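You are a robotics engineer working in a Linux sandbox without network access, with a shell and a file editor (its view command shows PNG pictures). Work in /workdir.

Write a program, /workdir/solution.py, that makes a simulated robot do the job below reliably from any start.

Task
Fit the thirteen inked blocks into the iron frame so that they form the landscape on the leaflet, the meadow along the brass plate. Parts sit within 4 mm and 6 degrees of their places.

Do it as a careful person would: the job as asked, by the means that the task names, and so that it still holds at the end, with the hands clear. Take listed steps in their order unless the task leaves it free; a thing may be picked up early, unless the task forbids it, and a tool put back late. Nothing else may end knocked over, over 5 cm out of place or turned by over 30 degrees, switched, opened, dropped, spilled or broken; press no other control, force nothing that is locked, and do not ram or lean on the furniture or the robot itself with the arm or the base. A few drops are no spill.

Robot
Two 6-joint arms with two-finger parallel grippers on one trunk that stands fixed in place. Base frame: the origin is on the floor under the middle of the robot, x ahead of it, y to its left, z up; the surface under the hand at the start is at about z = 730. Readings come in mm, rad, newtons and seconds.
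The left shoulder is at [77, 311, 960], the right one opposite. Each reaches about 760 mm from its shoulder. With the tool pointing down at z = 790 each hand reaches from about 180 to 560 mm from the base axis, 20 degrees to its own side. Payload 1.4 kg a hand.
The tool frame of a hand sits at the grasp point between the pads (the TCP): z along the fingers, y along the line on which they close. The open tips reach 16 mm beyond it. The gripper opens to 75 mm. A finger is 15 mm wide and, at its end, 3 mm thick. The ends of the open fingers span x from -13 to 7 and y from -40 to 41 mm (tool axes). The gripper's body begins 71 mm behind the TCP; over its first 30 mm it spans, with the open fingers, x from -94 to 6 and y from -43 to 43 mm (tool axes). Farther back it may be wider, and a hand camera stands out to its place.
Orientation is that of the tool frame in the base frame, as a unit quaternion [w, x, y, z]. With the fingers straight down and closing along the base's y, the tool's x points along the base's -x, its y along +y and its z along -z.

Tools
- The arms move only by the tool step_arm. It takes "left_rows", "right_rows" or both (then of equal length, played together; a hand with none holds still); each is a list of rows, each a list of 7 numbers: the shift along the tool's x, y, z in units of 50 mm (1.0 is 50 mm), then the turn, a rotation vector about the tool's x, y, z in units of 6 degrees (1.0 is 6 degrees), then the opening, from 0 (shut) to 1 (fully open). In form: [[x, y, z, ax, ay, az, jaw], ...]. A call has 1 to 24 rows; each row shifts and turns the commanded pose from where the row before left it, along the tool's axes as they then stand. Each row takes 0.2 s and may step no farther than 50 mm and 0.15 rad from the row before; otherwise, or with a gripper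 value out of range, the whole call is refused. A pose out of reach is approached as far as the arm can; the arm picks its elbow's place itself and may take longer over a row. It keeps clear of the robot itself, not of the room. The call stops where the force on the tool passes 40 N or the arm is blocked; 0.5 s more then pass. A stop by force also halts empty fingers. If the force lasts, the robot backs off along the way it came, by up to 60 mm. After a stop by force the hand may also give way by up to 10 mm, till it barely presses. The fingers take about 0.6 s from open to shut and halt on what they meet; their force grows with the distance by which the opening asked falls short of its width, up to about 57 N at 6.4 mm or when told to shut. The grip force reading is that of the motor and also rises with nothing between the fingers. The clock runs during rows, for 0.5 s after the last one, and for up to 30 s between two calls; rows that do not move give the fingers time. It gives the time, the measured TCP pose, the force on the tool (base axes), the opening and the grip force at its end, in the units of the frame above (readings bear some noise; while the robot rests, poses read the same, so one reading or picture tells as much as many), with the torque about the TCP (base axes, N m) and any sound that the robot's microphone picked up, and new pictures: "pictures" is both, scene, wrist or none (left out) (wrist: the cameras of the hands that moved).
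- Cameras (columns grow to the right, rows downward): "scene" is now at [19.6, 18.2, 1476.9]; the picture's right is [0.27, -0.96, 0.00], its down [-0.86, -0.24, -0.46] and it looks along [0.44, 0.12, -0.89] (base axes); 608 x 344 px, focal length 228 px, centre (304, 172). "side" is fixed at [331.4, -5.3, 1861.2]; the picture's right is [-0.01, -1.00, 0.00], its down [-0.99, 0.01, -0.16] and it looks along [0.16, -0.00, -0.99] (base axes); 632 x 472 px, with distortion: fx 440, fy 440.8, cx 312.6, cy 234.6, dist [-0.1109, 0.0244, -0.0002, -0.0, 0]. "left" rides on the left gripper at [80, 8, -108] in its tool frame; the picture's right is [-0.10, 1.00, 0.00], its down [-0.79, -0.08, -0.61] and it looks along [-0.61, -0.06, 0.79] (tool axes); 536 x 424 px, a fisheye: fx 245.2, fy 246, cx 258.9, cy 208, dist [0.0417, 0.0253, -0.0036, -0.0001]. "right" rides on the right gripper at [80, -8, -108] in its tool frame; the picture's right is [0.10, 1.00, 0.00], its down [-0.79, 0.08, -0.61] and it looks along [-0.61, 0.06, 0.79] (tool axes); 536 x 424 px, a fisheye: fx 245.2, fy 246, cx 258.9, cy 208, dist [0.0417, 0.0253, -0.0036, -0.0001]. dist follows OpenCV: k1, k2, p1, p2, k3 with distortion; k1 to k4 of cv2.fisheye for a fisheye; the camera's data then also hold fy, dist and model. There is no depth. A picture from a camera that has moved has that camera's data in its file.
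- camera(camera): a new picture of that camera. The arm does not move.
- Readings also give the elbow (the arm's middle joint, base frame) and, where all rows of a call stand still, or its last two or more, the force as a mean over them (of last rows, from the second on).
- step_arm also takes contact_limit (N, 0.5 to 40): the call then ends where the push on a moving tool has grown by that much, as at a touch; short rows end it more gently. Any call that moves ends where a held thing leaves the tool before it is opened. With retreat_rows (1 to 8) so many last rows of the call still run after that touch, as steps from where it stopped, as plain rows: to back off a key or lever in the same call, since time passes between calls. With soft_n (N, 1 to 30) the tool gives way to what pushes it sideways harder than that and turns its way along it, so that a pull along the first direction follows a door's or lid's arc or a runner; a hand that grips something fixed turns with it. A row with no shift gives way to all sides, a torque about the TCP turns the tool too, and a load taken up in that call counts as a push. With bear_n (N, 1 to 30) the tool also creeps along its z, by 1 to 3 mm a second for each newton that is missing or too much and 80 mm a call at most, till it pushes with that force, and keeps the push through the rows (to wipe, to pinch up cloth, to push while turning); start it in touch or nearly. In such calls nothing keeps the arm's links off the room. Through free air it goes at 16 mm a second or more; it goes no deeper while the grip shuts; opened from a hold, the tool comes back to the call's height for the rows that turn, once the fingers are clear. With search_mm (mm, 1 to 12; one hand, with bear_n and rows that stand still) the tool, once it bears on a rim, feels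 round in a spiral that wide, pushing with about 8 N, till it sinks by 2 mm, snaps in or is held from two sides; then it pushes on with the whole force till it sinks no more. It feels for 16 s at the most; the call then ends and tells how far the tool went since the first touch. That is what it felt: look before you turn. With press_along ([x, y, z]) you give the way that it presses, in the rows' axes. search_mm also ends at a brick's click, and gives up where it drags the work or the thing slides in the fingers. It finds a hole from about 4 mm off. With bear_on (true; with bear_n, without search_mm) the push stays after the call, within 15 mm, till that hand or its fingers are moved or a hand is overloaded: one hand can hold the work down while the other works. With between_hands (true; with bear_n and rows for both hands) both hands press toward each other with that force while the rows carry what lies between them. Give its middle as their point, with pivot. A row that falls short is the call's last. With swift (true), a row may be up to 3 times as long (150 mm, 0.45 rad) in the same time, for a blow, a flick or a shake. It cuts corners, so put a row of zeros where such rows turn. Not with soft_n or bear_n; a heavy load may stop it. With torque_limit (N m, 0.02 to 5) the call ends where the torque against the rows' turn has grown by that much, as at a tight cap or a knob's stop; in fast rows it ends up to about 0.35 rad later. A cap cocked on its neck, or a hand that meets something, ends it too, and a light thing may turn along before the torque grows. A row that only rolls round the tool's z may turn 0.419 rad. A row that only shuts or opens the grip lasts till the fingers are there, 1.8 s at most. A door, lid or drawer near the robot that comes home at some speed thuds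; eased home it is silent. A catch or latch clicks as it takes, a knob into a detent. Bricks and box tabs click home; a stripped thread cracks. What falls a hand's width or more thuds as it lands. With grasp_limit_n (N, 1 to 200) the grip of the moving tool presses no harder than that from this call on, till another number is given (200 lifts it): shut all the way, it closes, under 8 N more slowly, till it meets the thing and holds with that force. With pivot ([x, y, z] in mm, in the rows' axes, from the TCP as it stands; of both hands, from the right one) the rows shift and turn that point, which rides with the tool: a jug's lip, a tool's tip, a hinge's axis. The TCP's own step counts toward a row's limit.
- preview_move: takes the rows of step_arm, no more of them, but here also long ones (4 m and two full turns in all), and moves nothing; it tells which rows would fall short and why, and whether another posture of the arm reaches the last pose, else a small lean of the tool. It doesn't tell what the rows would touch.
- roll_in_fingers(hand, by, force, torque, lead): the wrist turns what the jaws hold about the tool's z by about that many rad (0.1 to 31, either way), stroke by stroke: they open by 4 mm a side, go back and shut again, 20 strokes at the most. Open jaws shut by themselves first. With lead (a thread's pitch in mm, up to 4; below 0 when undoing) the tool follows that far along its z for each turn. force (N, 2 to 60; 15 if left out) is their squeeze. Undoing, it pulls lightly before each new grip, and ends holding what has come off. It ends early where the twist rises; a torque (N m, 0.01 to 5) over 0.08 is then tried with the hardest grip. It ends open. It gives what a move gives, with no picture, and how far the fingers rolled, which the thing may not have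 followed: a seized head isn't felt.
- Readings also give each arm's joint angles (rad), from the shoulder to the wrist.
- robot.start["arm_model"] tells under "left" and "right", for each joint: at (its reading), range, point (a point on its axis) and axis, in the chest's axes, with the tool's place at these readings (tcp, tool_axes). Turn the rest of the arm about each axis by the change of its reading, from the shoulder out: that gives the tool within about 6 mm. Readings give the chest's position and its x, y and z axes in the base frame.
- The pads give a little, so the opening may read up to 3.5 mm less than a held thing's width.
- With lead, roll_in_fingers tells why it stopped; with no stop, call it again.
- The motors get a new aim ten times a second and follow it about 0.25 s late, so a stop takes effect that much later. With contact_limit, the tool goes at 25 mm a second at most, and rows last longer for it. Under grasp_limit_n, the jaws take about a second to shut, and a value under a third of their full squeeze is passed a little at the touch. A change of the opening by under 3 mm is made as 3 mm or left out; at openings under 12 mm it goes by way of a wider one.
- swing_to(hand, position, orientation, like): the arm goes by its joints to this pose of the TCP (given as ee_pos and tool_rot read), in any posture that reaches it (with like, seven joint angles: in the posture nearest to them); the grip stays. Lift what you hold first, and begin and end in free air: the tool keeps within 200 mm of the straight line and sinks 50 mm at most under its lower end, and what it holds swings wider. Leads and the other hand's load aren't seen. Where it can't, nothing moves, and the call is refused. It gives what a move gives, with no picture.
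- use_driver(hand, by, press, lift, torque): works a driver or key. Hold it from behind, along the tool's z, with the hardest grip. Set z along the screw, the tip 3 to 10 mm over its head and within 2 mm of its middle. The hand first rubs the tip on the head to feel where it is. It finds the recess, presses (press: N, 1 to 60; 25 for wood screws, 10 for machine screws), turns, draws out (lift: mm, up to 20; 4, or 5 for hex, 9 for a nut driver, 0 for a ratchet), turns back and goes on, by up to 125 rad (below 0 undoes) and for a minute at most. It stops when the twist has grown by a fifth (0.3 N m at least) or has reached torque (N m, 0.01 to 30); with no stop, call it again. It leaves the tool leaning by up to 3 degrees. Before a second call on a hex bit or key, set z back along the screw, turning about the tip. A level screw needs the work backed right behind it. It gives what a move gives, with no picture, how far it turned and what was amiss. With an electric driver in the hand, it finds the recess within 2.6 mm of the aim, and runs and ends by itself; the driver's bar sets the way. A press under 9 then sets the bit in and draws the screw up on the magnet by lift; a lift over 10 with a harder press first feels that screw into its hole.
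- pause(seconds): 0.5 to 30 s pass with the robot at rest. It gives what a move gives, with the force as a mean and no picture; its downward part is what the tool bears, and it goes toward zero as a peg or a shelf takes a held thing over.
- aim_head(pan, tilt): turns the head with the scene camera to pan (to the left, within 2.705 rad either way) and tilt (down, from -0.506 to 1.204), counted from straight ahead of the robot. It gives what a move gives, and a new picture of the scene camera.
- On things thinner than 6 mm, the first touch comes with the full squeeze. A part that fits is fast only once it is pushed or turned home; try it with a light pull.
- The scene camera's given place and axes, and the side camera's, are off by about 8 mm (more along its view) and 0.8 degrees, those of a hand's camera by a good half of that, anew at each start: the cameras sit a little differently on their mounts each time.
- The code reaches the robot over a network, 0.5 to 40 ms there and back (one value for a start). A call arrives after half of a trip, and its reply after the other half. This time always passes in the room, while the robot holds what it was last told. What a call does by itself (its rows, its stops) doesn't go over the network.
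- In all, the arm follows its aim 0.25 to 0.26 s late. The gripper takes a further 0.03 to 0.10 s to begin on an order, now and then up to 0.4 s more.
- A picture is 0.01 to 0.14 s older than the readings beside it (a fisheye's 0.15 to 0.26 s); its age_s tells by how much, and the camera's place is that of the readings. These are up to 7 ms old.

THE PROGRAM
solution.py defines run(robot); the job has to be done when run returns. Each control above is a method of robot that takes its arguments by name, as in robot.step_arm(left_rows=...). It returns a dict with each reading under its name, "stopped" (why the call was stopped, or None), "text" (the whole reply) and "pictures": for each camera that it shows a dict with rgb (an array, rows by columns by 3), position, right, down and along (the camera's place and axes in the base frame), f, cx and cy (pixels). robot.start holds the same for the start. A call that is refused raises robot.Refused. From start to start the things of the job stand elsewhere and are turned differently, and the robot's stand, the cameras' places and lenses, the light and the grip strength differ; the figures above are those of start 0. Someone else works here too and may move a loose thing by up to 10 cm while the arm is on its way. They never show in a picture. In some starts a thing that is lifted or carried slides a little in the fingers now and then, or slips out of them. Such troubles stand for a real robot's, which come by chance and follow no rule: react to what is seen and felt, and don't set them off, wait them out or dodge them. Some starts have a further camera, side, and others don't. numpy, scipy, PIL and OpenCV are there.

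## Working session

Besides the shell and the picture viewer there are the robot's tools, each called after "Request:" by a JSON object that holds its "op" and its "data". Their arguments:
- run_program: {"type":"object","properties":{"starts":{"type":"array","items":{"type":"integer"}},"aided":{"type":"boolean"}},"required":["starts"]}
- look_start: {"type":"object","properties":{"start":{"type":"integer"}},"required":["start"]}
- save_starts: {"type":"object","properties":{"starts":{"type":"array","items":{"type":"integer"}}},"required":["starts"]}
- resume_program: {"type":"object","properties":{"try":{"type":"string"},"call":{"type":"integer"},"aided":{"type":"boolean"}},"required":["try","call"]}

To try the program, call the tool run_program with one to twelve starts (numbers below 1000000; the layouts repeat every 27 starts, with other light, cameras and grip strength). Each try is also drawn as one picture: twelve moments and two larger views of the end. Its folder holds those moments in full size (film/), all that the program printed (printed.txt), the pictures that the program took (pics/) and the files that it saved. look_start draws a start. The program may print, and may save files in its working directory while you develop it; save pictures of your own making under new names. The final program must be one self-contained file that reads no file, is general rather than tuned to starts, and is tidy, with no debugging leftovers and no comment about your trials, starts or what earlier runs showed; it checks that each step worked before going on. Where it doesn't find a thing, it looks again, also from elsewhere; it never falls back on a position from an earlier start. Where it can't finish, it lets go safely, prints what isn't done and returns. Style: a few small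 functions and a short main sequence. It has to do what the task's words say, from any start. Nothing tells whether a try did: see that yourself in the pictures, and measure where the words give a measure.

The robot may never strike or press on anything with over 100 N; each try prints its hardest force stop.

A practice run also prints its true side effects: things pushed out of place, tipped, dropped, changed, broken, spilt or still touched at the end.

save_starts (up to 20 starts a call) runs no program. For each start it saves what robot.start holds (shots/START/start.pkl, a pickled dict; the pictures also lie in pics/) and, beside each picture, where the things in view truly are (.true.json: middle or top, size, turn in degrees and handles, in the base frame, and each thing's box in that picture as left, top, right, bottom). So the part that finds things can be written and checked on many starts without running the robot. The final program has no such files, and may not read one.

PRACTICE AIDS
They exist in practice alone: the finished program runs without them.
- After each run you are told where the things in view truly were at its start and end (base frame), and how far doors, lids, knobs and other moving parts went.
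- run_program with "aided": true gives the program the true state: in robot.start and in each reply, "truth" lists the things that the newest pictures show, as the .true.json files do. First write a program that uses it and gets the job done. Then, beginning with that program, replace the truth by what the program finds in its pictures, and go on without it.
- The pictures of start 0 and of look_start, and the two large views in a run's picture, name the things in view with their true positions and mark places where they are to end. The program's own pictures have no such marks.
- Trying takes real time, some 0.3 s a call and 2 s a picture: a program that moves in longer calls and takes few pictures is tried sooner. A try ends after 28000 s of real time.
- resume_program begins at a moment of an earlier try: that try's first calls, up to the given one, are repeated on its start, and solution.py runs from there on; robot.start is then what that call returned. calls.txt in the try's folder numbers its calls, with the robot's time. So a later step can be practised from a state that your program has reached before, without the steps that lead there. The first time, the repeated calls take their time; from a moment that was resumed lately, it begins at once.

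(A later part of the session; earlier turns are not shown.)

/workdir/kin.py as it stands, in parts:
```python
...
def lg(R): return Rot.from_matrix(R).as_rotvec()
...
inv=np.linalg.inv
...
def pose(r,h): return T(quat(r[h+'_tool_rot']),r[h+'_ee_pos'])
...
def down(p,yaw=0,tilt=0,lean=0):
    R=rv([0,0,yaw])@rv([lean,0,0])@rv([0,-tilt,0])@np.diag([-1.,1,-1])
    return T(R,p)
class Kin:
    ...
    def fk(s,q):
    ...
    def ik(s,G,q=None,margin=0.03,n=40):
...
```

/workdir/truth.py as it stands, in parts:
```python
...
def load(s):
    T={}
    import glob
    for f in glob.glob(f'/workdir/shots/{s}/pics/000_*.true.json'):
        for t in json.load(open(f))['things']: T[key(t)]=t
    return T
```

```bash
cd /workdir; python3 -c "
from kin import *
import pickle
np.set_printoptions(precision=3,suppress=True,linewidth=200)
st,LOG=pickle.load(open('runs/003_start0/log.pkl','rb'))
K={h:Kin(st,h) for h in ('left','right')}
known=set(st)
for i,e in enumerate(LOG):
    r=e['r'];h=e['h']
    if h is None: continue
    extra=[l for l in r['text'].split('\n') if l.split(':')[0] not in known and 'mean force' not in l]
    if h+'_joint angles' not in r: print(i,r.keys()); continue
    q=np.array(r[h+'_joint angles'])[K[h].k]
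    M=K[h].fk(q)[0]; P=pose(r,h)
    qc,er=K[h].ik(e['cmd'],q,0)
    if i<5 or i>38 : print(i,e['tag'],'fk-read',(M[:3,3]-P[:3,3]).round(1),'q',q,'q-qc',q-qc,round(er),extra)
print(LOG[4]['r'].keys(), LOG[4]['r']['truth'][:1])
"
```

```text
0 still fk-read [-0.3  0.1 -0.2] q [-0.564  0.089  1.74   1.321  1.583 -0.56 ] q-qc [-0.001 -0.001  0.002 -0.001 -0.     0.   ] 0 ["left joints allow a turn about the tool's z of: [1.396, -2.793]"]
1 a fk-read [-0.5 -0.6 -0.2] q [-0.003  0.45   1.573  1.121  1.569 -0.003] q-qc [-0.002 -0.013  0.003  0.013 -0.002 -0.003] 0 ["left joints allow a turn about the tool's z of: [2.094, -2.094]"]
2 still fk-read [-0.5  0.  -0.5] q [ 0.     0.454  1.573  1.119  1.569 -0.003] q-qc [ 0.001 -0.01   0.003  0.011 -0.002 -0.003] 0 ["left joints allow a turn about the tool's z of: [2.094, -2.094]"]
3 still fk-read [ 0.   0.1 -0.1] q [ 0.     0.454  1.571  1.119  1.569 -0.003] q-qc [ 0.001 -0.01   0.001  0.011 -0.002 -0.003] 0 ["left joints allow a turn about the tool's z of: [2.094, -2.094]"]
4 dict_keys(['stopped', 'text', 'taken', 'truth', 'pictures'])
39 z-1 fk-read [ 0.2 -0.5  0.2] q [-0.003  0.473  1.564  1.117  1.569 -0.005] q-qc [-0.002  0.01  -0.003  0.006 -0.002 -0.005] 0 ["left joints allow a turn about the tool's z of: [2.094, -2.094]"]
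40 z-1 fk-read [ 0.2 -0.1 -0.2] q [-0.005  0.473  1.564  1.114  1.569 -0.005] q-qc [-0.004  0.009 -0.006  0.006 -0.002 -0.005] 0 ["left joints allow a turn about the tool's z of: [2.094, -2.094]"]
41 view fk-read [ 0.3 -0.3  0.2] q [-0.002  0.963  1.031  1.459  1.569 -0.003] q-qc [-0.001 -0.112  0.154 -0.077 -0.002 -0.003] 28 ['left hand out of reach, approached as far as the arm can: row 4 (row 4: joint 4 at its end (1 is at the shoulder); short by 6.0 mm and 0.052 rad)', "left joints allow a turn about the tool's z of: [2.094, -2.094]"]
42 view fk-read [-0.2 -0.   0.1] q [-0.204  0.846  1.337  0.925  1.564 -0.199] q-qc [ 0.001 -0.05   0.079 -0.063 -0.007  0.005] 0 ["left joints allow a turn about the tool's z of: [1.92, -2.269]"]
43 view fk-read [0. 0. 0.] q [-0.017  0.819  1.389  0.899  1.562 -0.021] q-qc [-0.003 -0.045  0.073 -0.063 -0.009 -0.008] 0 ["left joints allow a turn about the tool's z of: [2.094, -2.094]"]
44 view fk-read [ 0.  -0.3  0.1] q [0.178 0.819 1.354 0.908 1.569 0.176] q-qc [ 0.001 -0.075  0.094 -0.079 -0.002 -0.002] 0 ["left joints allow a turn about the tool's z of: [2.269, -1.92]"]
45 view fk-read [-0.1 -0.4 -0.5] q [-0.182  0.991  0.962  0.871  1.517 -0.171] q-qc [-0.002 -0.115  0.159 -0.104 -0.007  0.003] 0 ["left joints allow a turn about the tool's z of: [1.92, -2.269]"]
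46 view fk-read [-0.3 -0.3 -0.5] q [-0.023  0.99   1.061  0.534  1.552 -0.023] q-qc [-0.002 -0.072  0.119 -0.08  -0.008 -0.005] 0 ["left joints allow a turn about the tool's z of: [2.094, -2.094]"]
47 view fk-read [ 0.2 -0.   0.5] q [0.279 0.937 1.141 0.375 1.587 0.003] q-qc [ 0.002 -0.07   0.12  -0.075  0.007 -0.009] 0 ["left joints allow a turn about the tool's z of: [2.094, -2.094]"]
48 view fk-read [-0.4 -0.5 -0.6] q [0.51  1.248 0.337 1.45  1.616 0.044] q-qc [-0.072  0.049 -0.198  0.01   0.061 -0.013] 99 ['left hand out of reach, approached as far as the arm can: row 7 (row 7: joint 4 at its end (1 is at the shoulder); short by 28.0 mm and 0.122 rad)', "left joints allow a turn about the tool's z of: [2.094, -1.92]"]
49 view fk-read [-0.1 -0.1 -0.2] q [0.454 1.035 0.99  0.853 1.609 0.304] q-qc [-0.073 -0.134  0.217 -0.347  0.038 -0.032] 0 ["left joints allow a turn about the tool's z of: [2.443, -1.745]"]
50 view fk-read [ 0.3 -0.4 -0.3] q [ 0.559  0.941  1.211  0.735  1.637 -1.141] q-qc [-0.083 -0.085  0.16  -0.329  0.066 -0.021] 0 ["left joints allow a turn about the tool's z of: [0.873, -3.316]"]
51 view fk-read [ 0.1 -0.1 -0. ] q [ 0.565  0.81   1.497  0.578  1.644 -2.047] q-qc [ 0.021  0.247 -0.399 -0.107  0.062  0.012] 471 ['left hand out of reach, approached as far as the arm can: row 1 (row 1: joint 6 at its end (1 is at the shoulder); short by 1.0 mm and 0.122 rad)', "left joints allow a turn about the tool's z of: [0.0, -4.189]"]
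52 view fk-read [0.7 0.1 0.6] q [ 0.565  0.808  1.499  0.576  1.644 -2.047] q-qc [ 0.145 -0.368  1.108 -0.394 -0.017 -2.177] 0 ['left hand out of reach, approached as far as the arm can: row 1 (row 1: joint 6 at its end (1 is at the shoulder); short by 12.0 mm and 0.105 rad)', "left joints allow a turn about the tool's z of: [0.0, -4.189]"]
53 home fk-read [-0.  -0.8 -0.2] q [ 0.541  1.187  0.295  1.244  1.813 -2.019] q-qc [ 0.88   1.07  -1.525  0.04   0.242 -1.68 ] 0 ["left hand out of reach, approached as far as the arm can: row 5 (row 5: the arm can't take that pose from this posture; short by 28.0 mm and 0.035 rad)", "left joints allow a turn about the tool's z of: [0.0, 0.0]"]
54 view fk-read [ 0.3 -0.2  0.3] q [0.079 0.942 1.066 1.489 1.55  0.068] q-qc [-0.027 -0.151  0.225 -0.047  0.024 -0.028] 33 ['right hand out of reach, approached as far as the arm can: row 8 (row 8: joint 4 at its end (1 is at the shoulder); short by 21.0 mm and 0.035 rad)', "right joints allow a turn about the tool's z of: [1.92, -2.094]"]
55 view fk-read [ 0.1  0.2 -0.1] q [-0.08   0.799  1.412  0.916  1.567 -0.075] q-qc [-0.032 -0.064  0.093 -0.044 -0.004 -0.027] 0 ["right joints allow a turn about the tool's z of: [2.094, -1.92]"]
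56 view fk-read [-0.4  0.4  0.3] q [0.367 0.881 1.223 0.995 1.571 0.36 ] q-qc [-0.013 -0.142  0.207 -0.107  0.    -0.02 ] 0 ["right joints allow a turn about the tool's z of: [1.745, -0.349]"]
57 view fk-read [-0.3 -0.1  0.1] q [0.136 1.009 0.972 1.115 1.573 0.141] q-qc [-0.024 -0.164  0.248 -0.129  0.002 -0.019] 0 ["right joints allow a turn about the tool's z of: [1.92, -2.269]"]
58 view fk-read [0.  0.1 0. ] q [-0.094  1.007  1.009  0.935  1.557 -0.084] q-qc [-0.035 -0.097  0.165 -0.084 -0.003 -0.025] 0 ["right joints allow a turn about the tool's z of: [2.094, -1.92]"]
59 view fk-read [0.1 0.4 0.6] q [0.222 0.967 1.033 0.672 1.59  0.035] q-qc [-0.017 -0.16   0.243 -0.116 -0.008 -0.023] 0 ["right joints allow a turn about the tool's z of: [2.094, -2.094]"]
60 view fk-read [ 0.1 -0.5  0.2] q [0.016 0.965 1.117 0.377 1.588 0.016] q-qc [-0.025 -0.097  0.159 -0.082 -0.008 -0.016] 0 ["right joints allow a turn about the tool's z of: [2.094, -2.094]"]
61 view fk-read [-0.3 -0.4 -0.7] q [0.415 0.92  1.131 0.394 1.625 0.047] q-qc [-0.017 -0.154  0.237 -0.119  0.003 -0.018] 0 ["right joints allow a turn about the tool's z of: [1.92, -0.175]"]
62 view fk-read [-0.3 -0.4 -0.8] q [0.424 0.922 1.121 0.438 1.635 0.054] q-qc [-0.276 -0.352  0.586 -0.878  0.064 -0.122] 13 ['right hand out of reach, approached as far as the arm can: row 1 (row 1: the arm would meet the other arm; short by 18.0 mm and 0.07 rad)', "right joints allow a turn about the tool's z of: [1.92, 0.0]"]
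63 view fk-read [ 0.1 -0.8  0.1] q [ 0.15   0.635  1.44  -0.162  1.529  0.126] q-qc [-0.287 -0.578  1.118 -1.162 -0.142 -0.017] 2 ["right joints allow a turn about the tool's z of: [1.92, -2.094]"]
64 home fk-read [-0.1 -0.3 -0.3] q [-0.702  0.487  2.241  0.049  1.031 -0.44 ] q-qc [-0.364  0.369  0.421 -1.155 -0.54  -0.102] 0 ["right joints allow a turn about the tool's z of: [2.618, -1.571]"]
dict_keys(['stopped', 'text', 'taken', 'truth', 'pictures']) [{'name': 'iron frame', 'centre': [460.0, 50.0, 746.0], 'size': [213.0, 179.0, 17.0], 'yaw': -11.0, 'tilt': 0, 'foot_top_z': [738.0, 755.0]}]
```

View /workdir/runs/003_start0/film.png

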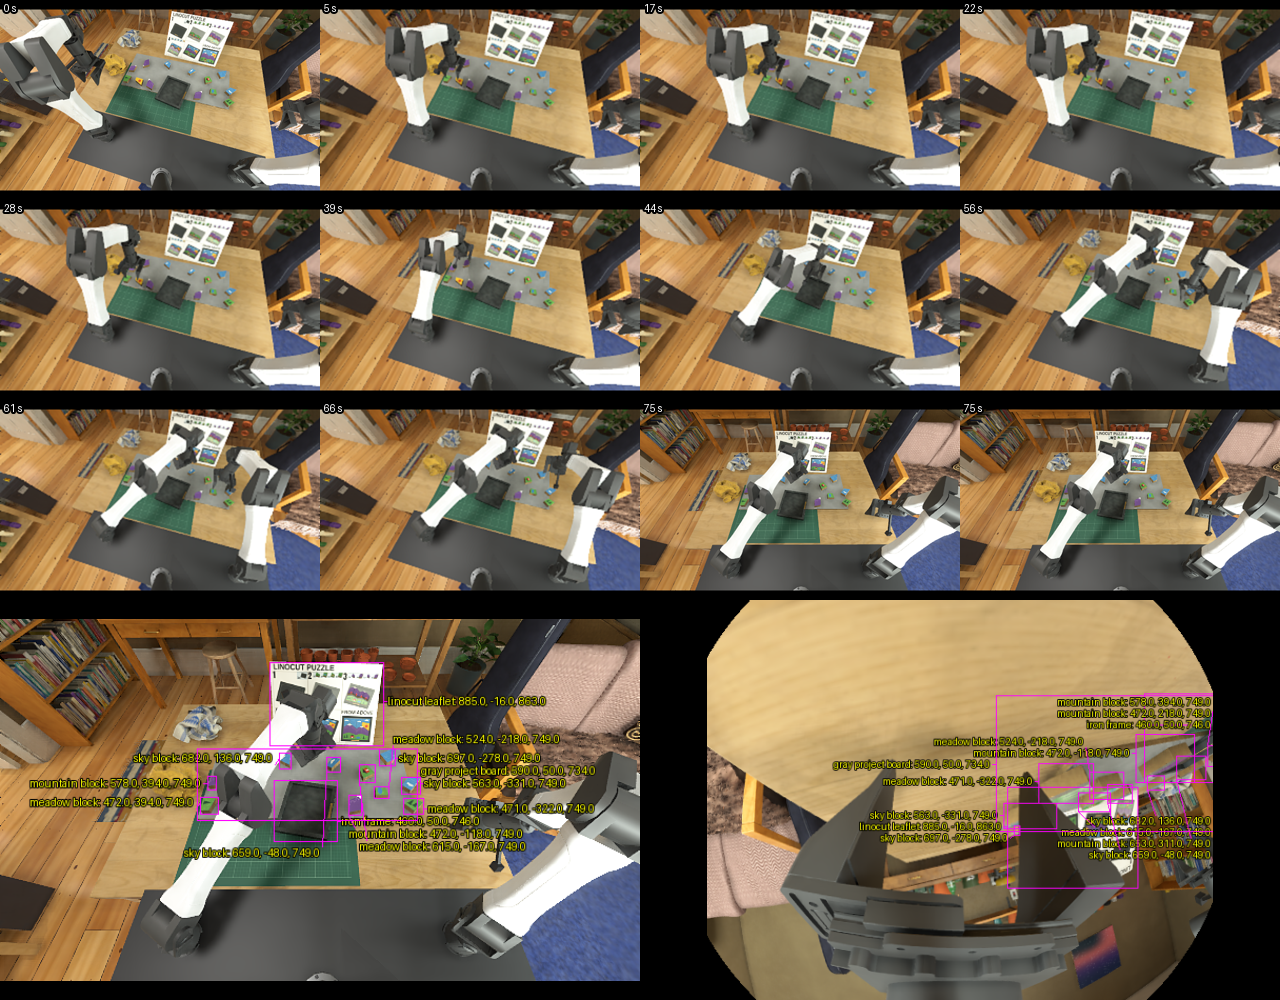

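```bash
cd /workdir; cat > mont.py <<'E'
import cv2,numpy as np
def mont(ims,cols,path,scale=1,labels=None):
    ims=[cv2.resize(a,None,fx=scale,fy=scale,interpolation=cv2.INTER_CUBIC if scale>1 else cv2.INTER_AREA) if scale!=1 else a.copy() for a in ims]
    H=max(a.shape[0] for a in ims);W=max(a.shape[1] for a in ims)
    rows=-(-len(ims)//cols); out=np.zeros((rows*H,cols*W,3),np.uint8)
    for i,a in enumerate(ims):
        a=np.ascontiguousarray(a)
        if a.ndim==2: a=np.dstack([a]*3)
        if labels is not None: cv2.putText(a,str(labels[i]),(4,16),0,0.5,(255,0,0),2)
        out[i//cols*H:i//cols*H+a.shape[0],i%cols*W:i%cols*W+a.shape[1]]=a
    cv2.imwrite(path,out[...,::-1])
E
python3 -c "
from mont import *
import pickle
st,LOG=pickle.load(open('runs/003_start0/log.pkl','rb'))
idx=[42,43,44,45,46,49,50,55,59]
mont([LOG[i]['r']['pictures'][LOG[i]['h']]['rgb'] for i in idx],3,'v/a.png',1,idx)
"
```

```text
(no output)
```

View /workdir/v/a.png

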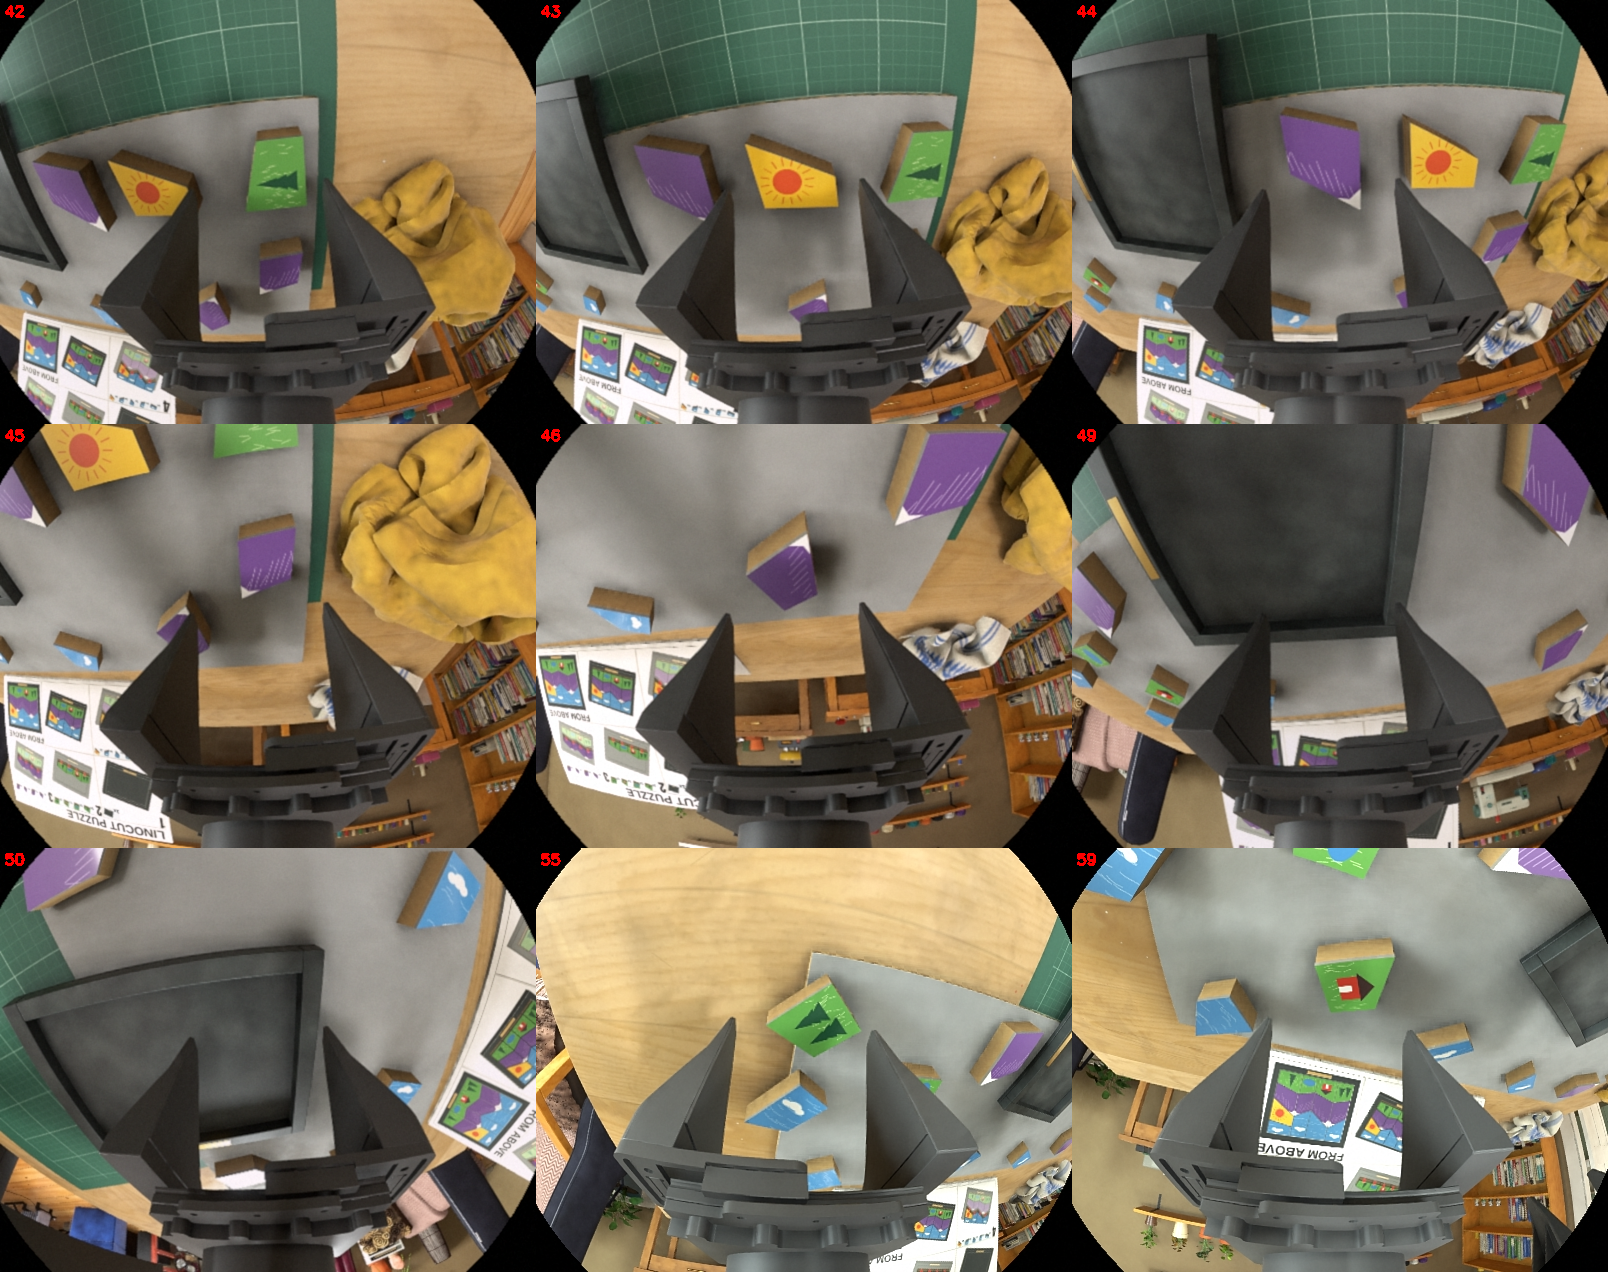

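```bash
cd /workdir; python3 -c "
from mont import *
import pickle
st,LOG=pickle.load(open('runs/003_start0/log.pkl','rb'))
g=lambda i:LOG[i]['r']['pictures'][LOG[i]['h']]['rgb']
gam=lambda a:(255*(a/255.)**.6).astype(np.uint8)
mont([gam(g(50)[80:330,0:380]),gam(g(49)[0:250,0:380]),g(55)[110:360,150:530],g(59)[80:330,100:480]],2,'v/a.png',2.4)
"
```

```text
(no output)
```

View /workdir/v/a.png

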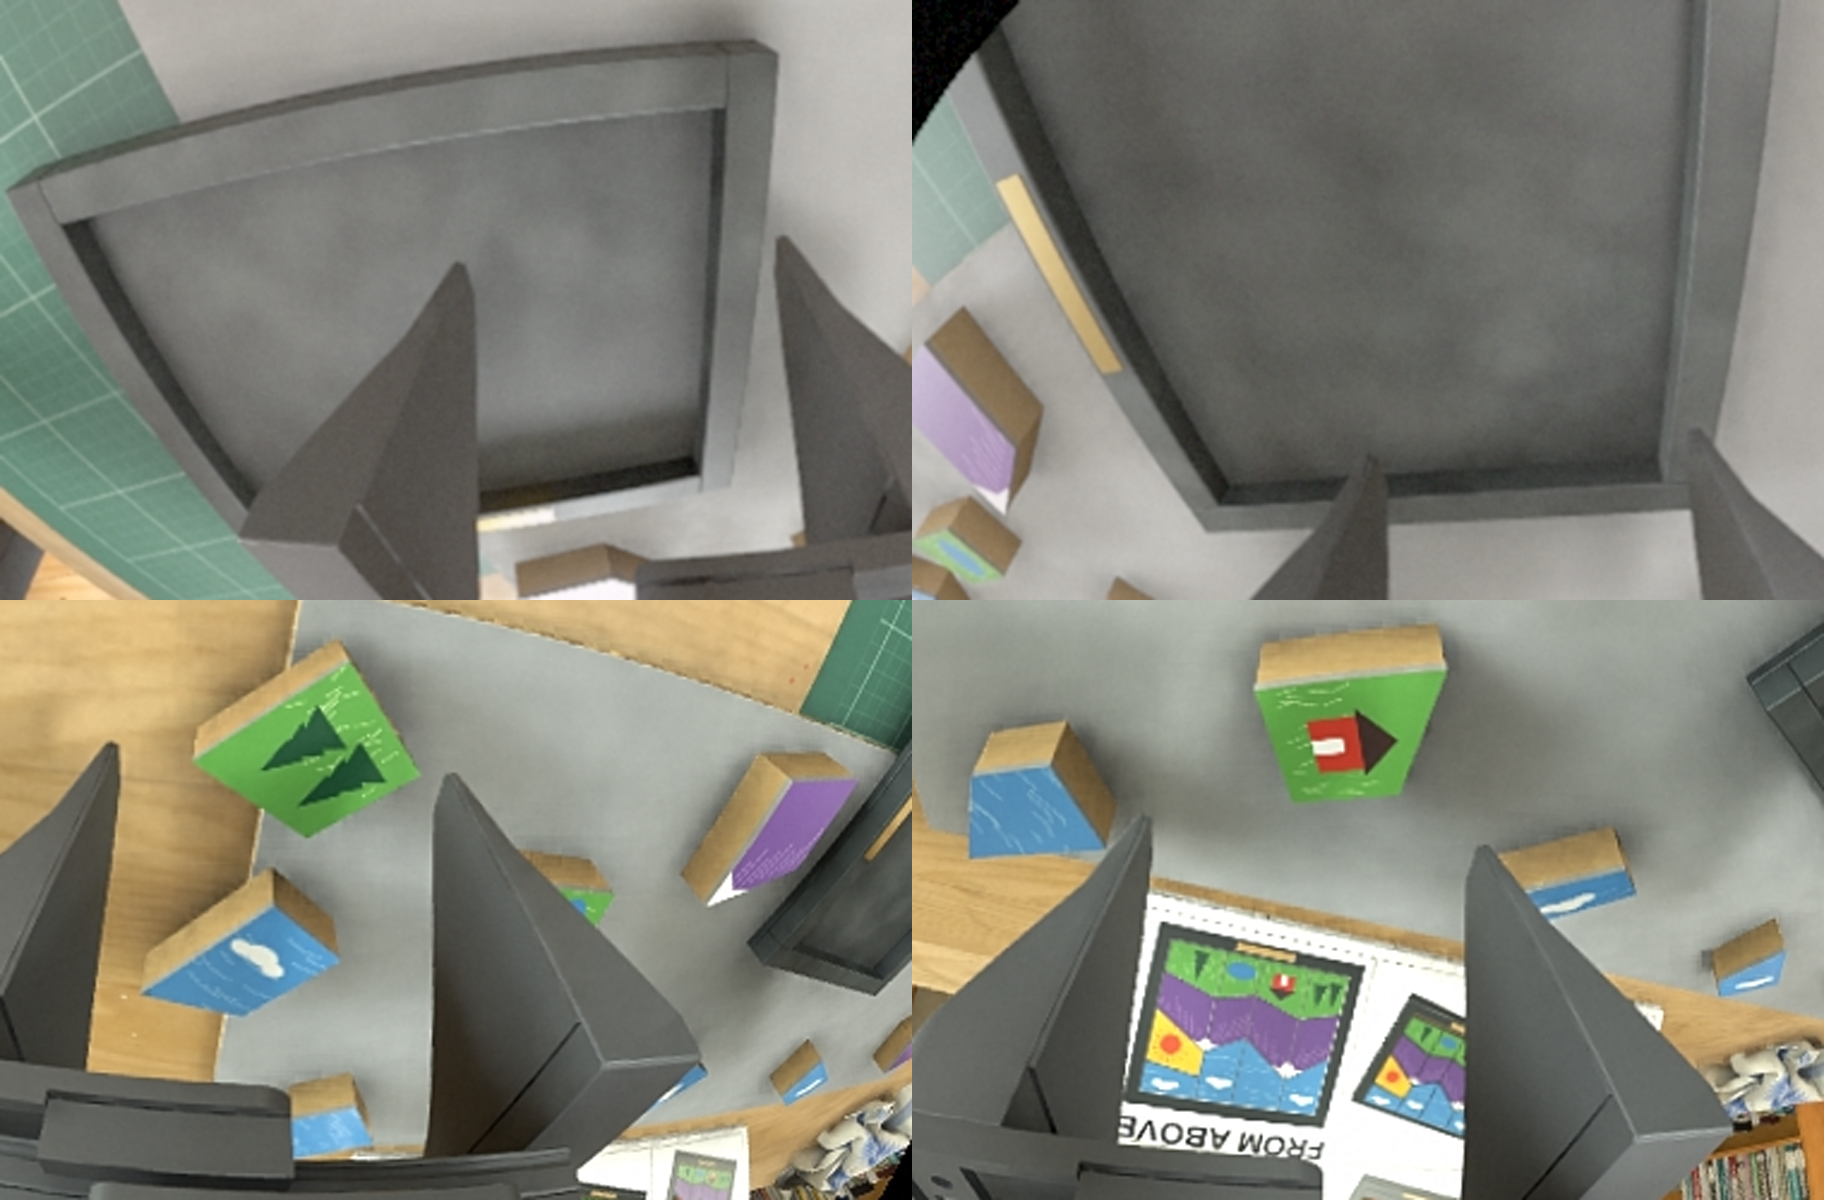

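```bash
cd /workdir; python3 -c "
from kin import *
import pickle
np.set_printoptions(precision=1,suppress=True,linewidth=200)
st,LOG=pickle.load(open('runs/003_start0/log.pkl','rb'))
K={h:Kin(st,h) for h in ('left','right')}
q0=None
for i,e in enumerate(LOG[:41]):
    r=e['r'];h=e['h']
    if h+'_joint angles' not in r or i==0: continue
    q=np.array(r[h+'_joint angles'])[K[h].k]
    qm,_=K[h].ik(pose(r,h),q,0)
    qc,er=K[h].ik(e['cmd'],q,0)
    if q0 is None: q0=qc
    print(i,e['tag'],'cmd',(qc-q0)*1e3,'read',(q-q0)*1e3,'frompose',(qm-q0)*1e3, 'right',np.array(r['right_joint angles'])[[0,1,3,4,5,6]]*1e3, r['right_ee_pos'])
"
```

```text
1 a cmd [0. 0. 0. 0. 0. 0.] read [ -2.4 -13.5   2.5  13.3  -1.8  -3. ] frompose [ -4.  -14.    1.9  12.1  -2.   -4. ] right [-595.   91. 1749. 1293. 1574. -592.] [262.4, -467.2, 975.0]
2 still cmd [-0.   0.1 -0.1  0.1  0.  -0. ] read [ 0.6 -9.5  2.5 11.3 -1.8 -3. ] frompose [  0.6 -10.1   1.   11.1  -2.   -3.4] right [-595.   91. 1749. 1293. 1574. -592.] [262.5, -467.1, 975.0]
3 still cmd [-0.   0.  -0.1  0.1  0.  -0. ] read [ 0.6 -9.5  0.5 11.3 -1.8 -3. ] frompose [  0.9 -10.1   1.   11.1  -2.   -3.1] right [-595.   91. 1749. 1293. 1574. -592.] [262.5, -467.1, 975.0]
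5 x+1 cmd [-0.   3.9 -5.8  1.9 -0.  -0. ] read [-1.4 -6.5  0.5 11.3 -1.8 -3. ] frompose [-0.9 -6.1 -1.7 11.8 -2.  -4.9] right [-595.   91. 1749. 1293. 1574. -592.] [262.5, -467.2, 975.0]
6 x+1 cmd [ -0.    7.7 -11.4   3.7  -0.   -0. ] read [-1.4 -2.5 -4.5 11.3 -1.8 -3. ] frompose [-1.4 -1.7 -7.3 13.1 -2.  -3.4] right [-595.   91. 1749. 1293. 1574. -592.] [262.5, -467.2, 975.0]
7 x+1 cmd [ -0.   11.5 -17.    5.5  -0.   -0. ] read [-1.4 -2.5 -4.5 11.3 -1.8 -3. ] frompose [-1.4 -1.2 -7.3 12.5 -2.  -3.4] right [-595.   91. 1749. 1293. 1574. -592.] [262.5, -467.2, 975.0]
8 x+1 cmd [ -0.   15.3 -22.8   7.4  -0.   -0. ] read [ -1.4   2.5 -10.5  11.3  -1.8  -3. ] frompose [ -1.4   2.1 -11.7  11.6  -2.   -3.4] right [-595.   91. 1749. 1293. 1574. -592.] [262.5, -467.2, 975.0]
9 x+1 cmd [ -0.   19.2 -28.5   9.3   0.   -0. ] read [ -1.4   7.5 -18.5  11.3  -1.8  -3. ] frompose [ -1.4   7.7 -18.8  11.1  -2.   -3.4] right [-595.   91. 1749. 1293. 1574. -592.] [262.5, -467.2, 975.0]
10 x+1 cmd [ -0.   23.  -34.3  11.3   0.   -0. ] read [  0.6  12.5 -24.5  11.3  -1.8  -3. ] frompose [ -0.2  12.3 -24.4  10.1  -2.   -4.2] right [-595.   91. 1749. 1293. 1574. -592.] [262.5, -467.1, 975.0]
11 x-1 cmd [ -0.   19.2 -28.6   9.4   0.   -0. ] read [  0.6  11.5 -24.5  11.3  -1.8  -3. ] frompose [ -0.2  12.5 -25.5  11.   -2.   -4.2] right [-595.   91. 1749. 1293. 1574. -592.] [262.5, -467.2, 975.0]
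12 x-1 cmd [ -0.   15.3 -22.9   7.5   0.   -0. ] read [  0.6  11.5 -24.5   9.3  -1.8  -3. ] frompose [ -0.2  11.7 -25.    9.3  -2.   -4.2] right [-595.   91. 1749. 1293. 1574. -592.] [262.5, -467.2, 975.0]
13 x-1 cmd [ -0.   11.5 -17.2   5.7   0.   -0. ] read [  0.6  11.5 -24.5  11.3  -1.8  -3. ] frompose [ -0.2  11.2 -24.7   9.5  -2.   -4.2] right [-595.   91. 1749. 1293. 1574. -592.] [262.5, -467.2, 975.0]
14 x-1 cmd [ -0.    7.7 -11.5   3.8   0.   -0. ] read [ -2.4  11.5 -20.5   9.3  -1.8  -3. ] frompose [ -4.   12.3 -22.    9.7  -2.   -4. ] right [-595.   91. 1749. 1293. 1574. -592.] [262.5, -467.1, 975.0]
15 x-1 cmd [-0.   3.9 -5.8  1.9 -0.  -0. ] read [ -1.4  11.5 -15.5   7.3  -1.8  -3. ] frompose [ -1.4  12.2 -15.8   9.7  -2.   -3.4] right [-595.   91. 1749. 1293. 1574. -592.] [262.5, -467.2, 975.0]
16 x-1 cmd [-0.   0.1 -0.2  0.1 -0.  -0. ] read [ 0.6 11.5 -6.5  6.3 -1.8 -3. ] frompose [-0.7  9.9 -4.4  4.5 -2.  -4.7] right [-595.   91. 1749. 1293. 1574. -592.] [262.5, -467.2, 975.0]
17 y+1 cmd [-2.6  0.1 -0.2  0.1  0.  -2.6] read [-2.4 11.5 -6.5  7.3 -1.8 -3. ] frompose [-2.7 11.3 -6.9  7.6 -1.9 -4.7] right [-595.   91. 1749. 1293. 1574. -592.] [262.4, -467.2, 975.0]
18 y+1 cmd [-5.2  0.1 -0.2  0.2  0.  -5.2] read [-2.4 11.5 -6.5  7.3 -1.8 -3. ] frompose [-4.2 11.  -6.   7.1 -1.9 -4.3] right [-595.   91. 1749. 1293. 1574. -592.] [262.4, -467.2, 975.0]
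19 y+1 cmd [-7.8  0.1 -0.3  0.2  0.  -7.8] read [-4.4 11.5 -6.5  7.3 -1.8 -5. ] frompose [-5.5 12.4 -8.6  8.2 -1.9 -5.6] right [-595.   91. 1749. 1293. 1574. -592.] [262.4, -467.2, 975.0]
20 y+1 cmd [-10.4   0.1  -0.3   0.2   0.1 -10.4] read [-4.4 11.5 -6.5  7.3 -1.8 -5. ] frompose [-6.1 12.1 -8.   8.  -1.9 -6.1] right [-595.   91. 1749. 1293. 1574. -592.] [262.4, -467.2, 975.0]
21 y+1 cmd [-13.    0.2  -0.4   0.2   0.1 -13. ] read [-8.4 11.5 -6.5  7.3 -1.8 -5. ] frompose [-8.9 10.9 -6.7  7.8 -1.9 -6.9] right [-595.   91. 1749. 1293. 1574. -592.] [262.4, -467.2, 975.0]
22 y+1 cmd [-15.6   0.2  -0.4   0.2   0.1 -15.6] read [-9.4 11.5 -6.5  7.3 -1.8 -9. ] frompose [-10.7  12.1  -8.1   8.   -1.9  -6.7] right [-595.   91. 1749. 1293. 1574. -592.] [262.4, -467.2, 975.0]
23 y-1 cmd [-13.    0.2  -0.4   0.2   0.1 -13. ] read [-9.4 11.5 -6.5  6.3 -1.8 -7. ] frompose [-9.6 12.1 -8.1  8.  -1.9 -5.7] right [-595.   91. 1751. 1293. 1574. -592.] [262.4, -467.1, 975.0]
24 y-1 cmd [-10.4   0.2  -0.3   0.2   0.  -10.4] read [-8.4 11.5 -6.5  6.3 -1.8 -7. ] frompose [-9.2 10.4 -6.4  8.  -1.9 -7.2] right [-595.   91. 1751. 1293. 1574. -592.] [262.4, -467.2, 975.0]
25 y-1 cmd [-7.8  0.1 -0.3  0.2  0.  -7.8] read [-6.4 11.5 -6.5  7.3 -1.8 -7. ] frompose [-6.3 11.1 -7.5  8.3 -1.9 -6.3] right [-595.   91. 1751. 1293. 1574. -592.] [262.4, -467.2, 975.0]
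26 y-1 cmd [-5.2  0.1 -0.2  0.2  0.  -5.2] read [-4.4 11.5 -4.5  7.3 -1.8 -7. ] frompose [-5.5 10.8 -6.6  7.8 -1.9 -5.6] right [-595.   91. 1751. 1293. 1574. -592.] [262.4, -467.2, 975.0]
27 y-1 cmd [-2.6  0.1 -0.2  0.2 -0.  -2.6] read [-4.4 11.5 -4.5  7.3 -1.8 -5. ] frompose [-5.3 11.2 -7.2  8.  -1.9 -5.3] right [-595.   91. 1751. 1293. 1574. -592.] [262.4, -467.2, 975.0]
28 y-1 cmd [-0.   0.1 -0.2  0.1 -0.1 -0. ] read [-4.4 11.5 -4.5  7.3 -1.8 -5. ] frompose [-4.8 10.3 -4.7  6.3 -1.9 -6.8] right [-595.   91. 1751. 1293. 1574. -592.] [262.4, -467.2, 975.0]
29 z+1 cmd [-0.  -0.8 -2.9  3.8 -0.  -0. ] read [-2.4 11.5 -6.5  7.3 -1.8 -5. ] frompose [-4.3  9.8 -4.6  6.9 -1.9 -6.3] right [-595.   91. 1751. 1293. 1574. -592.] [262.4, -467.2, 975.0]
30 z+1 cmd [-0.  -1.7 -5.7  7.4 -0.  -0. ] read [-2.4  9.5 -6.5  9.3 -1.8 -5. ] frompose [-4.   8.9 -5.7  8.9 -1.9 -6. ] right [-595.   91. 1751. 1293. 1574. -592.] [262.4, -467.2, 975.0]
31 z+1 cmd [-0.  -2.6 -8.5 11.  -0.1 -0. ] read [-4.4  9.5 -6.5  9.3 -1.8 -5. ] frompose [-4.8 10.8 -8.2 11.4 -1.9 -6.8] right [-595.   91. 1751. 1293. 1574. -592.] [262.4, -467.2, 975.0]
32 z+1 cmd [ -0.   -3.4 -11.3  14.7  -0.   -0. ] read [-2.4  9.5 -6.5 11.3 -1.8 -5. ] frompose [-4.  10.7 -8.1 13.4 -1.9 -6. ] right [-595.   91. 1751. 1293. 1574. -592.] [262.4, -467.2, 975.0]
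33 z+1 cmd [ -0.   -4.  -14.4  18.4   0.   -0. ] read [-2.4  9.5 -6.5 14.3 -1.8 -5. ] frompose [-4.   8.3 -4.6 14.2 -1.9 -6. ] right [-595.   91. 1751. 1293. 1574. -592.] [262.4, -467.2, 975.0]
34 z+1 cmd [ -0.   -4.8 -17.3  22.1   0.   -0. ] read [-2.4  9.5 -6.5 14.3 -1.8 -5. ] frompose [-4.3  8.7 -5.1 14.4 -1.9 -6.3] right [-595.   91. 1751. 1293. 1574. -592.] [262.4, -467.2, 975.0]
35 z-1 cmd [ -0.   -4.  -14.4  18.4   0.   -0. ] read [-2.4  9.5 -6.5 14.3 -1.8 -5. ] frompose [-4.3  8.7 -5.1 14.4 -1.9 -6.3] right [-595.   91. 1751. 1293. 1574. -592.] [262.4, -467.2, 975.0]
36 z-1 cmd [ -0.   -3.4 -11.3  14.8  -0.1  -0. ] read [-4.4  9.5 -6.5 14.3 -1.8 -5. ] frompose [-4.5  7.9 -4.4 12.5 -1.9 -6.6] right [-595.   91. 1751. 1293. 1574. -592.] [262.4, -467.2, 975.0]
37 z-1 cmd [-0.  -2.5 -8.6 11.1 -0.1 -0. ] read [-2.4  9.5 -6.5 13.3 -1.8 -5. ] frompose [-4.   8.4 -4.7 12.3 -1.9 -6. ] right [-595.   91. 1751. 1293. 1574. -592.] [262.4, -467.2, 975.0]
38 z-1 cmd [-0.  -1.7 -5.8  7.5 -0.1 -0. ] read [-2.4  9.5 -6.5 13.3 -1.8 -5. ] frompose [-3.5 10.4 -7.2 12.8 -1.9 -5.5] right [-595.   91. 1751. 1293. 1574. -592.] [262.4, -467.2, 975.0]
39 z-1 cmd [-0.  -0.8 -3.   3.8 -0.  -0. ] read [-2.4  9.5 -6.5  9.3 -1.8 -5. ] frompose [-3.8 10.6 -7.  10.5 -1.9 -5.8] right [-595.   91. 1751. 1293. 1574. -592.] [262.4, -467.2, 975.0]
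40 z-1 cmd [-0.   0.1 -0.2  0.1 -0.  -0. ] read [-4.4  9.5 -6.5  6.3 -1.8 -5. ] frompose [-4.5  9.2 -6.7  7.4 -1.9 -6.5] right [-595.   91. 1751. 1293. 1574. -592.] [262.4, -467.2, 974.9]
```

```bash
cd /workdir; cat > exp_head.py <<'E'
import pickle,os,time
LOG=[]
d=np.radians
BACK=np.array([-.02,-.035,-.035,.04,-.035,-.035])
class Arm:
    def __init__(s,robot,h):
        s.r=robot;s.h=h;s.last=robot.start;s.K=Kin(robot.start,h);s.q=s.K.ik(pose(robot.start,h),None,0)[0];s.jaw=1
        s.cmd=s.K.fk(s.q)[0]
        s.base=np.array([60,300 if h=='left' else -300.])
    def solve(s,G):
        sg=1 if s.h=='left' else -1
        a=np.arctan2(*(G[1::-1,3]-s.base[::-1]))
        q,e=s.K.ik(G,np.array([-a*sg,1,1,1,1.57,0]),0.09,80)
        return q if e<.5 and q[2]>.3 else None
    def rows(s,qs,jaws=None,step=40,turn=.12):
        rows=[]
        for k,q in enumerate(qs):
            if jaws is not None: s.jaw=jaws[k]
            n=1
            while True:
                Ms=[s.cmd]+[s.K.fk(s.q+(q-s.q)*(i+1)/n)[0] for i in range(n)]
                D=[inv(a)@b for a,b in zip(Ms,Ms[1:])]
                m=max(max(np.linalg.norm(x[:3,3])/step,np.linalg.norm(lg(x[:3,:3]))/turn) for x in D)
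                if m<=1: break
                n=max(n+1,int(n*m))
            rows+=[[*map(float,x[:3,3]/50),*map(float,lg(x[:3,:3])/d(6)),float(s.jaw)] for x in D]
            s.q=q;s.cmd=Ms[-1]
        return rows
    def play(s,rows,tag='',**kw):
        while rows:
            k=dict(kw)
            if len(rows)>24: k.pop('pictures',None)
            r=s.r.step_arm(**{s.h+'_rows':rows[:24]},**k); rows=rows[24:]
            if r['stopped'] or 'short by' in r['text']: print('TROUBLE',r['text']); break
        s.last=r; M=pose(r,s.h);G=s.cmd
        qm=s.K.ik(M,s.q,0)[0]
        print(tag,s.h,'t',r['t'],'pos',M[:3,3],'err',np.round(M[:3,3]-G[:3,3],1),'dq',np.round(1e3*(qm-s.q)),'F',r[s.h+'_ft_force'],'w',r[s.h+'_width'],r[s.h+'_grasp_force'],r['stopped'])
        LOG.append(dict(tag=tag,h=s.h,cmd=G,q=s.q,r=dict(r)))
        return r
    def go(s,G,jaw=None,tag='',back=0,hold=0,step=40,turn=.12,**kw):
        if jaw is not None: s.jaw=jaw
        q=s.solve(G)
        if q is None: print('unreachable',tag,G[:3,3]); return None
        qs=([q+back*BACK]*2 if back else [])+[q]*(1+hold)
        return s.play(s.rows(qs,None,step,turn),tag,**kw)
    def home(s):
        s.go(down([250,s.base[1]*1.4,950],np.sign(s.base[1])*.3),tag='home')
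    def pic(s,tag=''):
        r=s.r.camera(camera=s.h); LOG.append(dict(tag=tag,h=s.h,cmd=s.cmd,q=s.q,r={**s.last,**r})); return r
    def heading(s,p): return np.arctan2(p[1]-s.base[1],p[0]-s.base[0])
def save(robot): pickle.dump((robot.start,LOG),open('log.pkl','wb'))
E
cat > exp2.py <<'E'
def run(robot):
    L=Arm(robot,'left');R=Arm(robot,'right')
    rng=np.random.default_rng(1)
    try:
        print(robot.preview_move(left_rows=[[1,0,0,0,0,0,1]]))
        L.home();R.home()
        for pan,tilt in((0,1.05),(.4,1.0),(-.4,1.0)):
            r=robot.aim_head(pan=pan,tilt=tilt); LOG.append(dict(tag='head',h=None,cmd=None,r=dict(r)))
        truth=robot.start['truth']
        F=[t for t in truth if t['name']=='iron frame'][0]
        for A,sg in((L,1),(R,-1)):
            for p,t in(([280,400,900],0),([500,400,900],15),([520,170,900],20),([300,150,900],0)):
                p=np.array(p)*[1,sg,1]
                A.go(down(p,A.heading(p),d(t)),tag='survey',back=1,hold=1,pictures='wrist')
            for b in truth:
                if 'block' not in b['name'] or b['centre'][1]*sg<F['centre'][1]*sg: continue
                for dy in(0,50,-50):
                    c=np.array(b['centre']); hd=A.heading(c)
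                    for t in range(-5,41,5):
                        G=down([0,0,0],hd+d(dy),d(t))
                        G[:3,3]=[c[0],c[1],760]-G[:3,:3]@[20,0,50]
                        G[2,3]=max(G[2,3],805+max(0,t-20))
                        if A.solve(G) is not None: break
                    else: continue
                    A.go(G,tag='block',back=1,hold=1,pictures='wrist')
            for i in range(12):
                for _ in range(50):
                    p=np.array(F['centre'])+[rng.uniform(-70,70),rng.uniform(-70,70),rng.uniform(55,110)]
                    G=down(p,A.heading(p)+d(rng.uniform(-100,100)),d(rng.uniform(-15,25)))
                    if A.solve(G) is not None: break
                A.go(G,tag='frame',back=1,hold=1,pictures='wrist')
                if i%4==0: A.go(G,tag='frame2',back=-1,hold=1,pictures='wrist'); A.go(G,tag='frame3',back=1,hold=1,pictures='wrist')
            for j in(.75,.5,.25,0): A.go(G,jaw=j,tag='jaw',hold=3,pictures='wrist')
            A.jaw=1
            A.go(down([640,A.base[1]*.2,900],A.heading([800,0]),d(40)),tag='leaf',pictures='wrist',hold=1)
            A.home()
        L.go(down([380,60,860],d(-20)),tag='fingers')
        for p,y in(([380,-60,880],90),([400,-70,850],80),([320,-70,880],70)):
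            R.go(down(p,d(y),d(10)),tag='fingers',pictures='wrist',hold=1)
        R.home();L.home()
    finally:
        save(robot)
E
cat kin.py exp_head.py exp2.py > solution.py
```

```text
(no output)
```

Request:
{"op": "run_program", "data": {"starts": [0], "aided": true}}

```text
start 0: the program ran to its end; ended at 276 s after 103 calls; force stops 0; side effects: none; picture: runs/004_start0/film.png
truly, at the start (base frame, mm): iron frame middle [460.0, 50.0, 746.0], turned -11.0 degrees; meadow block middle [471.0, -322.0, 749.0], turned -137.0 degrees; mountain block middle [472.0, -118.0, 749.0], turned -94.0 degrees; sky block middle [682.0, 136.0, 749.0], turned -34.0 degrees; meadow block middle [615.0, -167.0, 749.0], turned 31.0 degrees; mountain block middle [472.0, 218.0, 749.0], turned -92.0 degrees; sky block middle [697.0, -278.0, 749.0], turned 27.0 degrees; meadow block middle [524.0, -218.0, 749.0], turned 179.0 degrees; mountain block middle [578.0, 394.0, 749.0], turned -95.0 degrees; sky block middle [563.0, -331.0, 749.0], turned 50.0 degrees; meadow block middle [472.0, 394.0, 749.0], turned -178.0 degrees; mountain block middle [653.0, 311.0, 749.0], turned 36.0 degrees; sun block middle [472.0, 306.0, 749.0], turned -85.0 degrees; sky block middle [659.0, -48.0, 749.0], turned -31.0 degrees; yellow t-shirt middle [581.0, 547.0, 763.0], its own corners (two of the hem, then the upper outer ends) [[628.0, 530.0, 731.0], [563.0, 535.0, 731.0], [496.0, 530.0, 731.0], [645.0, 585.0, 731.0]], the middle of its top edge [538.0, 544.0, 770.0], 18% lying open
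truly, at the end (base frame, mm): iron frame middle [460.0, 50.0, 746.0], turned -11.0 degrees; meadow block middle [471.0, -322.0, 749.0], turned -137.0 degrees; mountain block middle [472.0, -118.0, 749.0], turned -94.0 degrees; sky block middle [682.0, 136.0, 749.0], turned -34.0 degrees; meadow block middle [615.0, -167.0, 749.0], turned 31.0 degrees; mountain block middle [472.0, 218.0, 749.0], turned -92.0 degrees; sky block middle [697.0, -278.0, 749.0], turned 27.0 degrees; meadow block middle [524.0, -218.0, 749.0], turned 179.0 degrees; mountain block middle [578.0, 394.0, 749.0], turned -95.0 degrees; sky block middle [563.0, -331.0, 749.0], turned 50.0 degrees; meadow block middle [472.0, 394.0, 749.0], turned -178.0 degrees; mountain block middle [653.0, 311.0, 749.0], turned 36.0 degrees; sun block middle [472.0, 306.0, 749.0], turned -85.0 degrees; sky block middle [659.0, -48.0, 749.0], turned -31.0 degrees; yellow t-shirt middle [581.0, 547.0, 763.0], its own corners (two of the hem, then the upper outer ends) [[628.0, 530.0, 731.0], [563.0, 535.0, 731.0], [496.0, 530.0, 731.0], [645.0, 585.0, 731.0]], the middle of its top edge [538.0, 544.0, 770.0], 18% lying open
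.2, 3.4, 0.2]
left_wrist_torque: [0.02, 0.02, -0.04]
left_width: 75.1
left_grasp_force: 0.2
left_joint angles: [0.613, 0.714, 0.0, 1.325, 1.101, 1.564, 0.26]
left_elbow: [217.8, 189.1, 1160.1]
right_ee_pos: [389.4, -110.1, 891.4]
right_tool_rot: [0.055, -0.637, 0.767, 0.051]
right_ft_force: [-7.2, -4.7, 0.0]
right_wrist_torque: [-0.03, 0.03, -0.07]
right_width: 75.1
right_grasp_force: 0.1
right_joint angles: [0.557, 0.475, 0.0, 1.571, 0.998, 1.456, -0.824]
right_elbow: [180.0, -225.9, 1195.2]
right hand out of reach, approached as far as the arm can: row 15 (row 15: the arm would meet the other arm; short by 16.0 mm and 0.052 rad)
right joints allow a turn about the tool's z of: [0.0, -1.222]
chest position: [-0.1, 0.0, 959.9]
chest axes: [[1.0, 0.0, 0.0], [0.0, 1.0, 0.0], [0.0, 0.0, 1.0]]
head pan, tilt: [-0.398, 1.0]
fingers right t 267.7 pos [ 389.4 -110.1  891.4] err [  9.4 -50.1  11.4] dq [-115.  -64.   53.   25.   20.   68.] F [-7.2, -4.7, 0.0] w 75.1 0.1 None
TROUBLE t: 268.4
left_ee_pos: [377.2, 62.1, 862.6]
left_tool_rot: [-0.001, 0.174, 0.985, -0.004]
left_ft_force: [-5.2, 4.0, 0.0]
left_wrist_torque: [0.0, 0.01, -0.03]
left_width: 75.1
left_grasp_force: 0.1
left_joint angles: [0.613, 0.714, 0.0, 1.325, 1.101, 1.564, 0.26]
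left_elbow: [217.8, 189.1, 1160.1]
right_ee_pos: [390.0, -109.9, 889.5]
right_tool_rot: [0.055, -0.637, 0.767, 0.053]
right_ft_force: [-5.1, -1.4, -0.5]
right_wrist_torque: [0.0, -0.01, -0.01]
right_width: 75.1
right_grasp_force: 0.2
right_joint angles: [0.555, 0.482, 0.0, 1.567, 0.997, 1.45, -0.824]
right_elbow: [181.1, -225.0, 1193.9]
right hand out of reach, approached as far as the arm can: row 1 (row 1: the arm would meet the other arm; short by 17.0 mm and 0.07 rad)
right joints allow a turn about the tool's z of: [0.0, -1.222]
chest position: [-0.1, 0.0, 959.9]
chest axes: [[1.0, 0.0, 0.0], [0.0, 1.0, 0.0], [0.0, 0.0, 1.0]]
head pan, tilt: [-0.398, 1.0]
fingers right t 268.4 pos [ 390.  -109.9  889.5] err [-10.  -39.9  39.5] dq [ -65. -134.   48.  117.    2.  -57.] F [-5.1, -1.4, -0.5] w 75.1 0.2 None
fingers right t 269.7 pos [ 313.1 -106.1  917.1] err [ -6.9 -36.1  37.1] dq [ -67. -116.   -0.  151.  -12.  -64.] F [3.8, 2.9, 0.0] w 75.1 0.0 None
home right t 272.9 pos [ 241.  -452.4  990.6] err [ -9.  -32.4  40.6] dq [-108.   47. -205.  176.   16. -105.] F [-0.3, 0.2, -2.0] w 75.1 0.0 None
home left t 276.0 pos [253.5 421.1 949.4] err [ 3.5  1.1 -0.6] dq [  6.  14. -11.  -2.   4.   3.] F [5.2, 1.7, 1.4] w 75.1 0.1 None
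```

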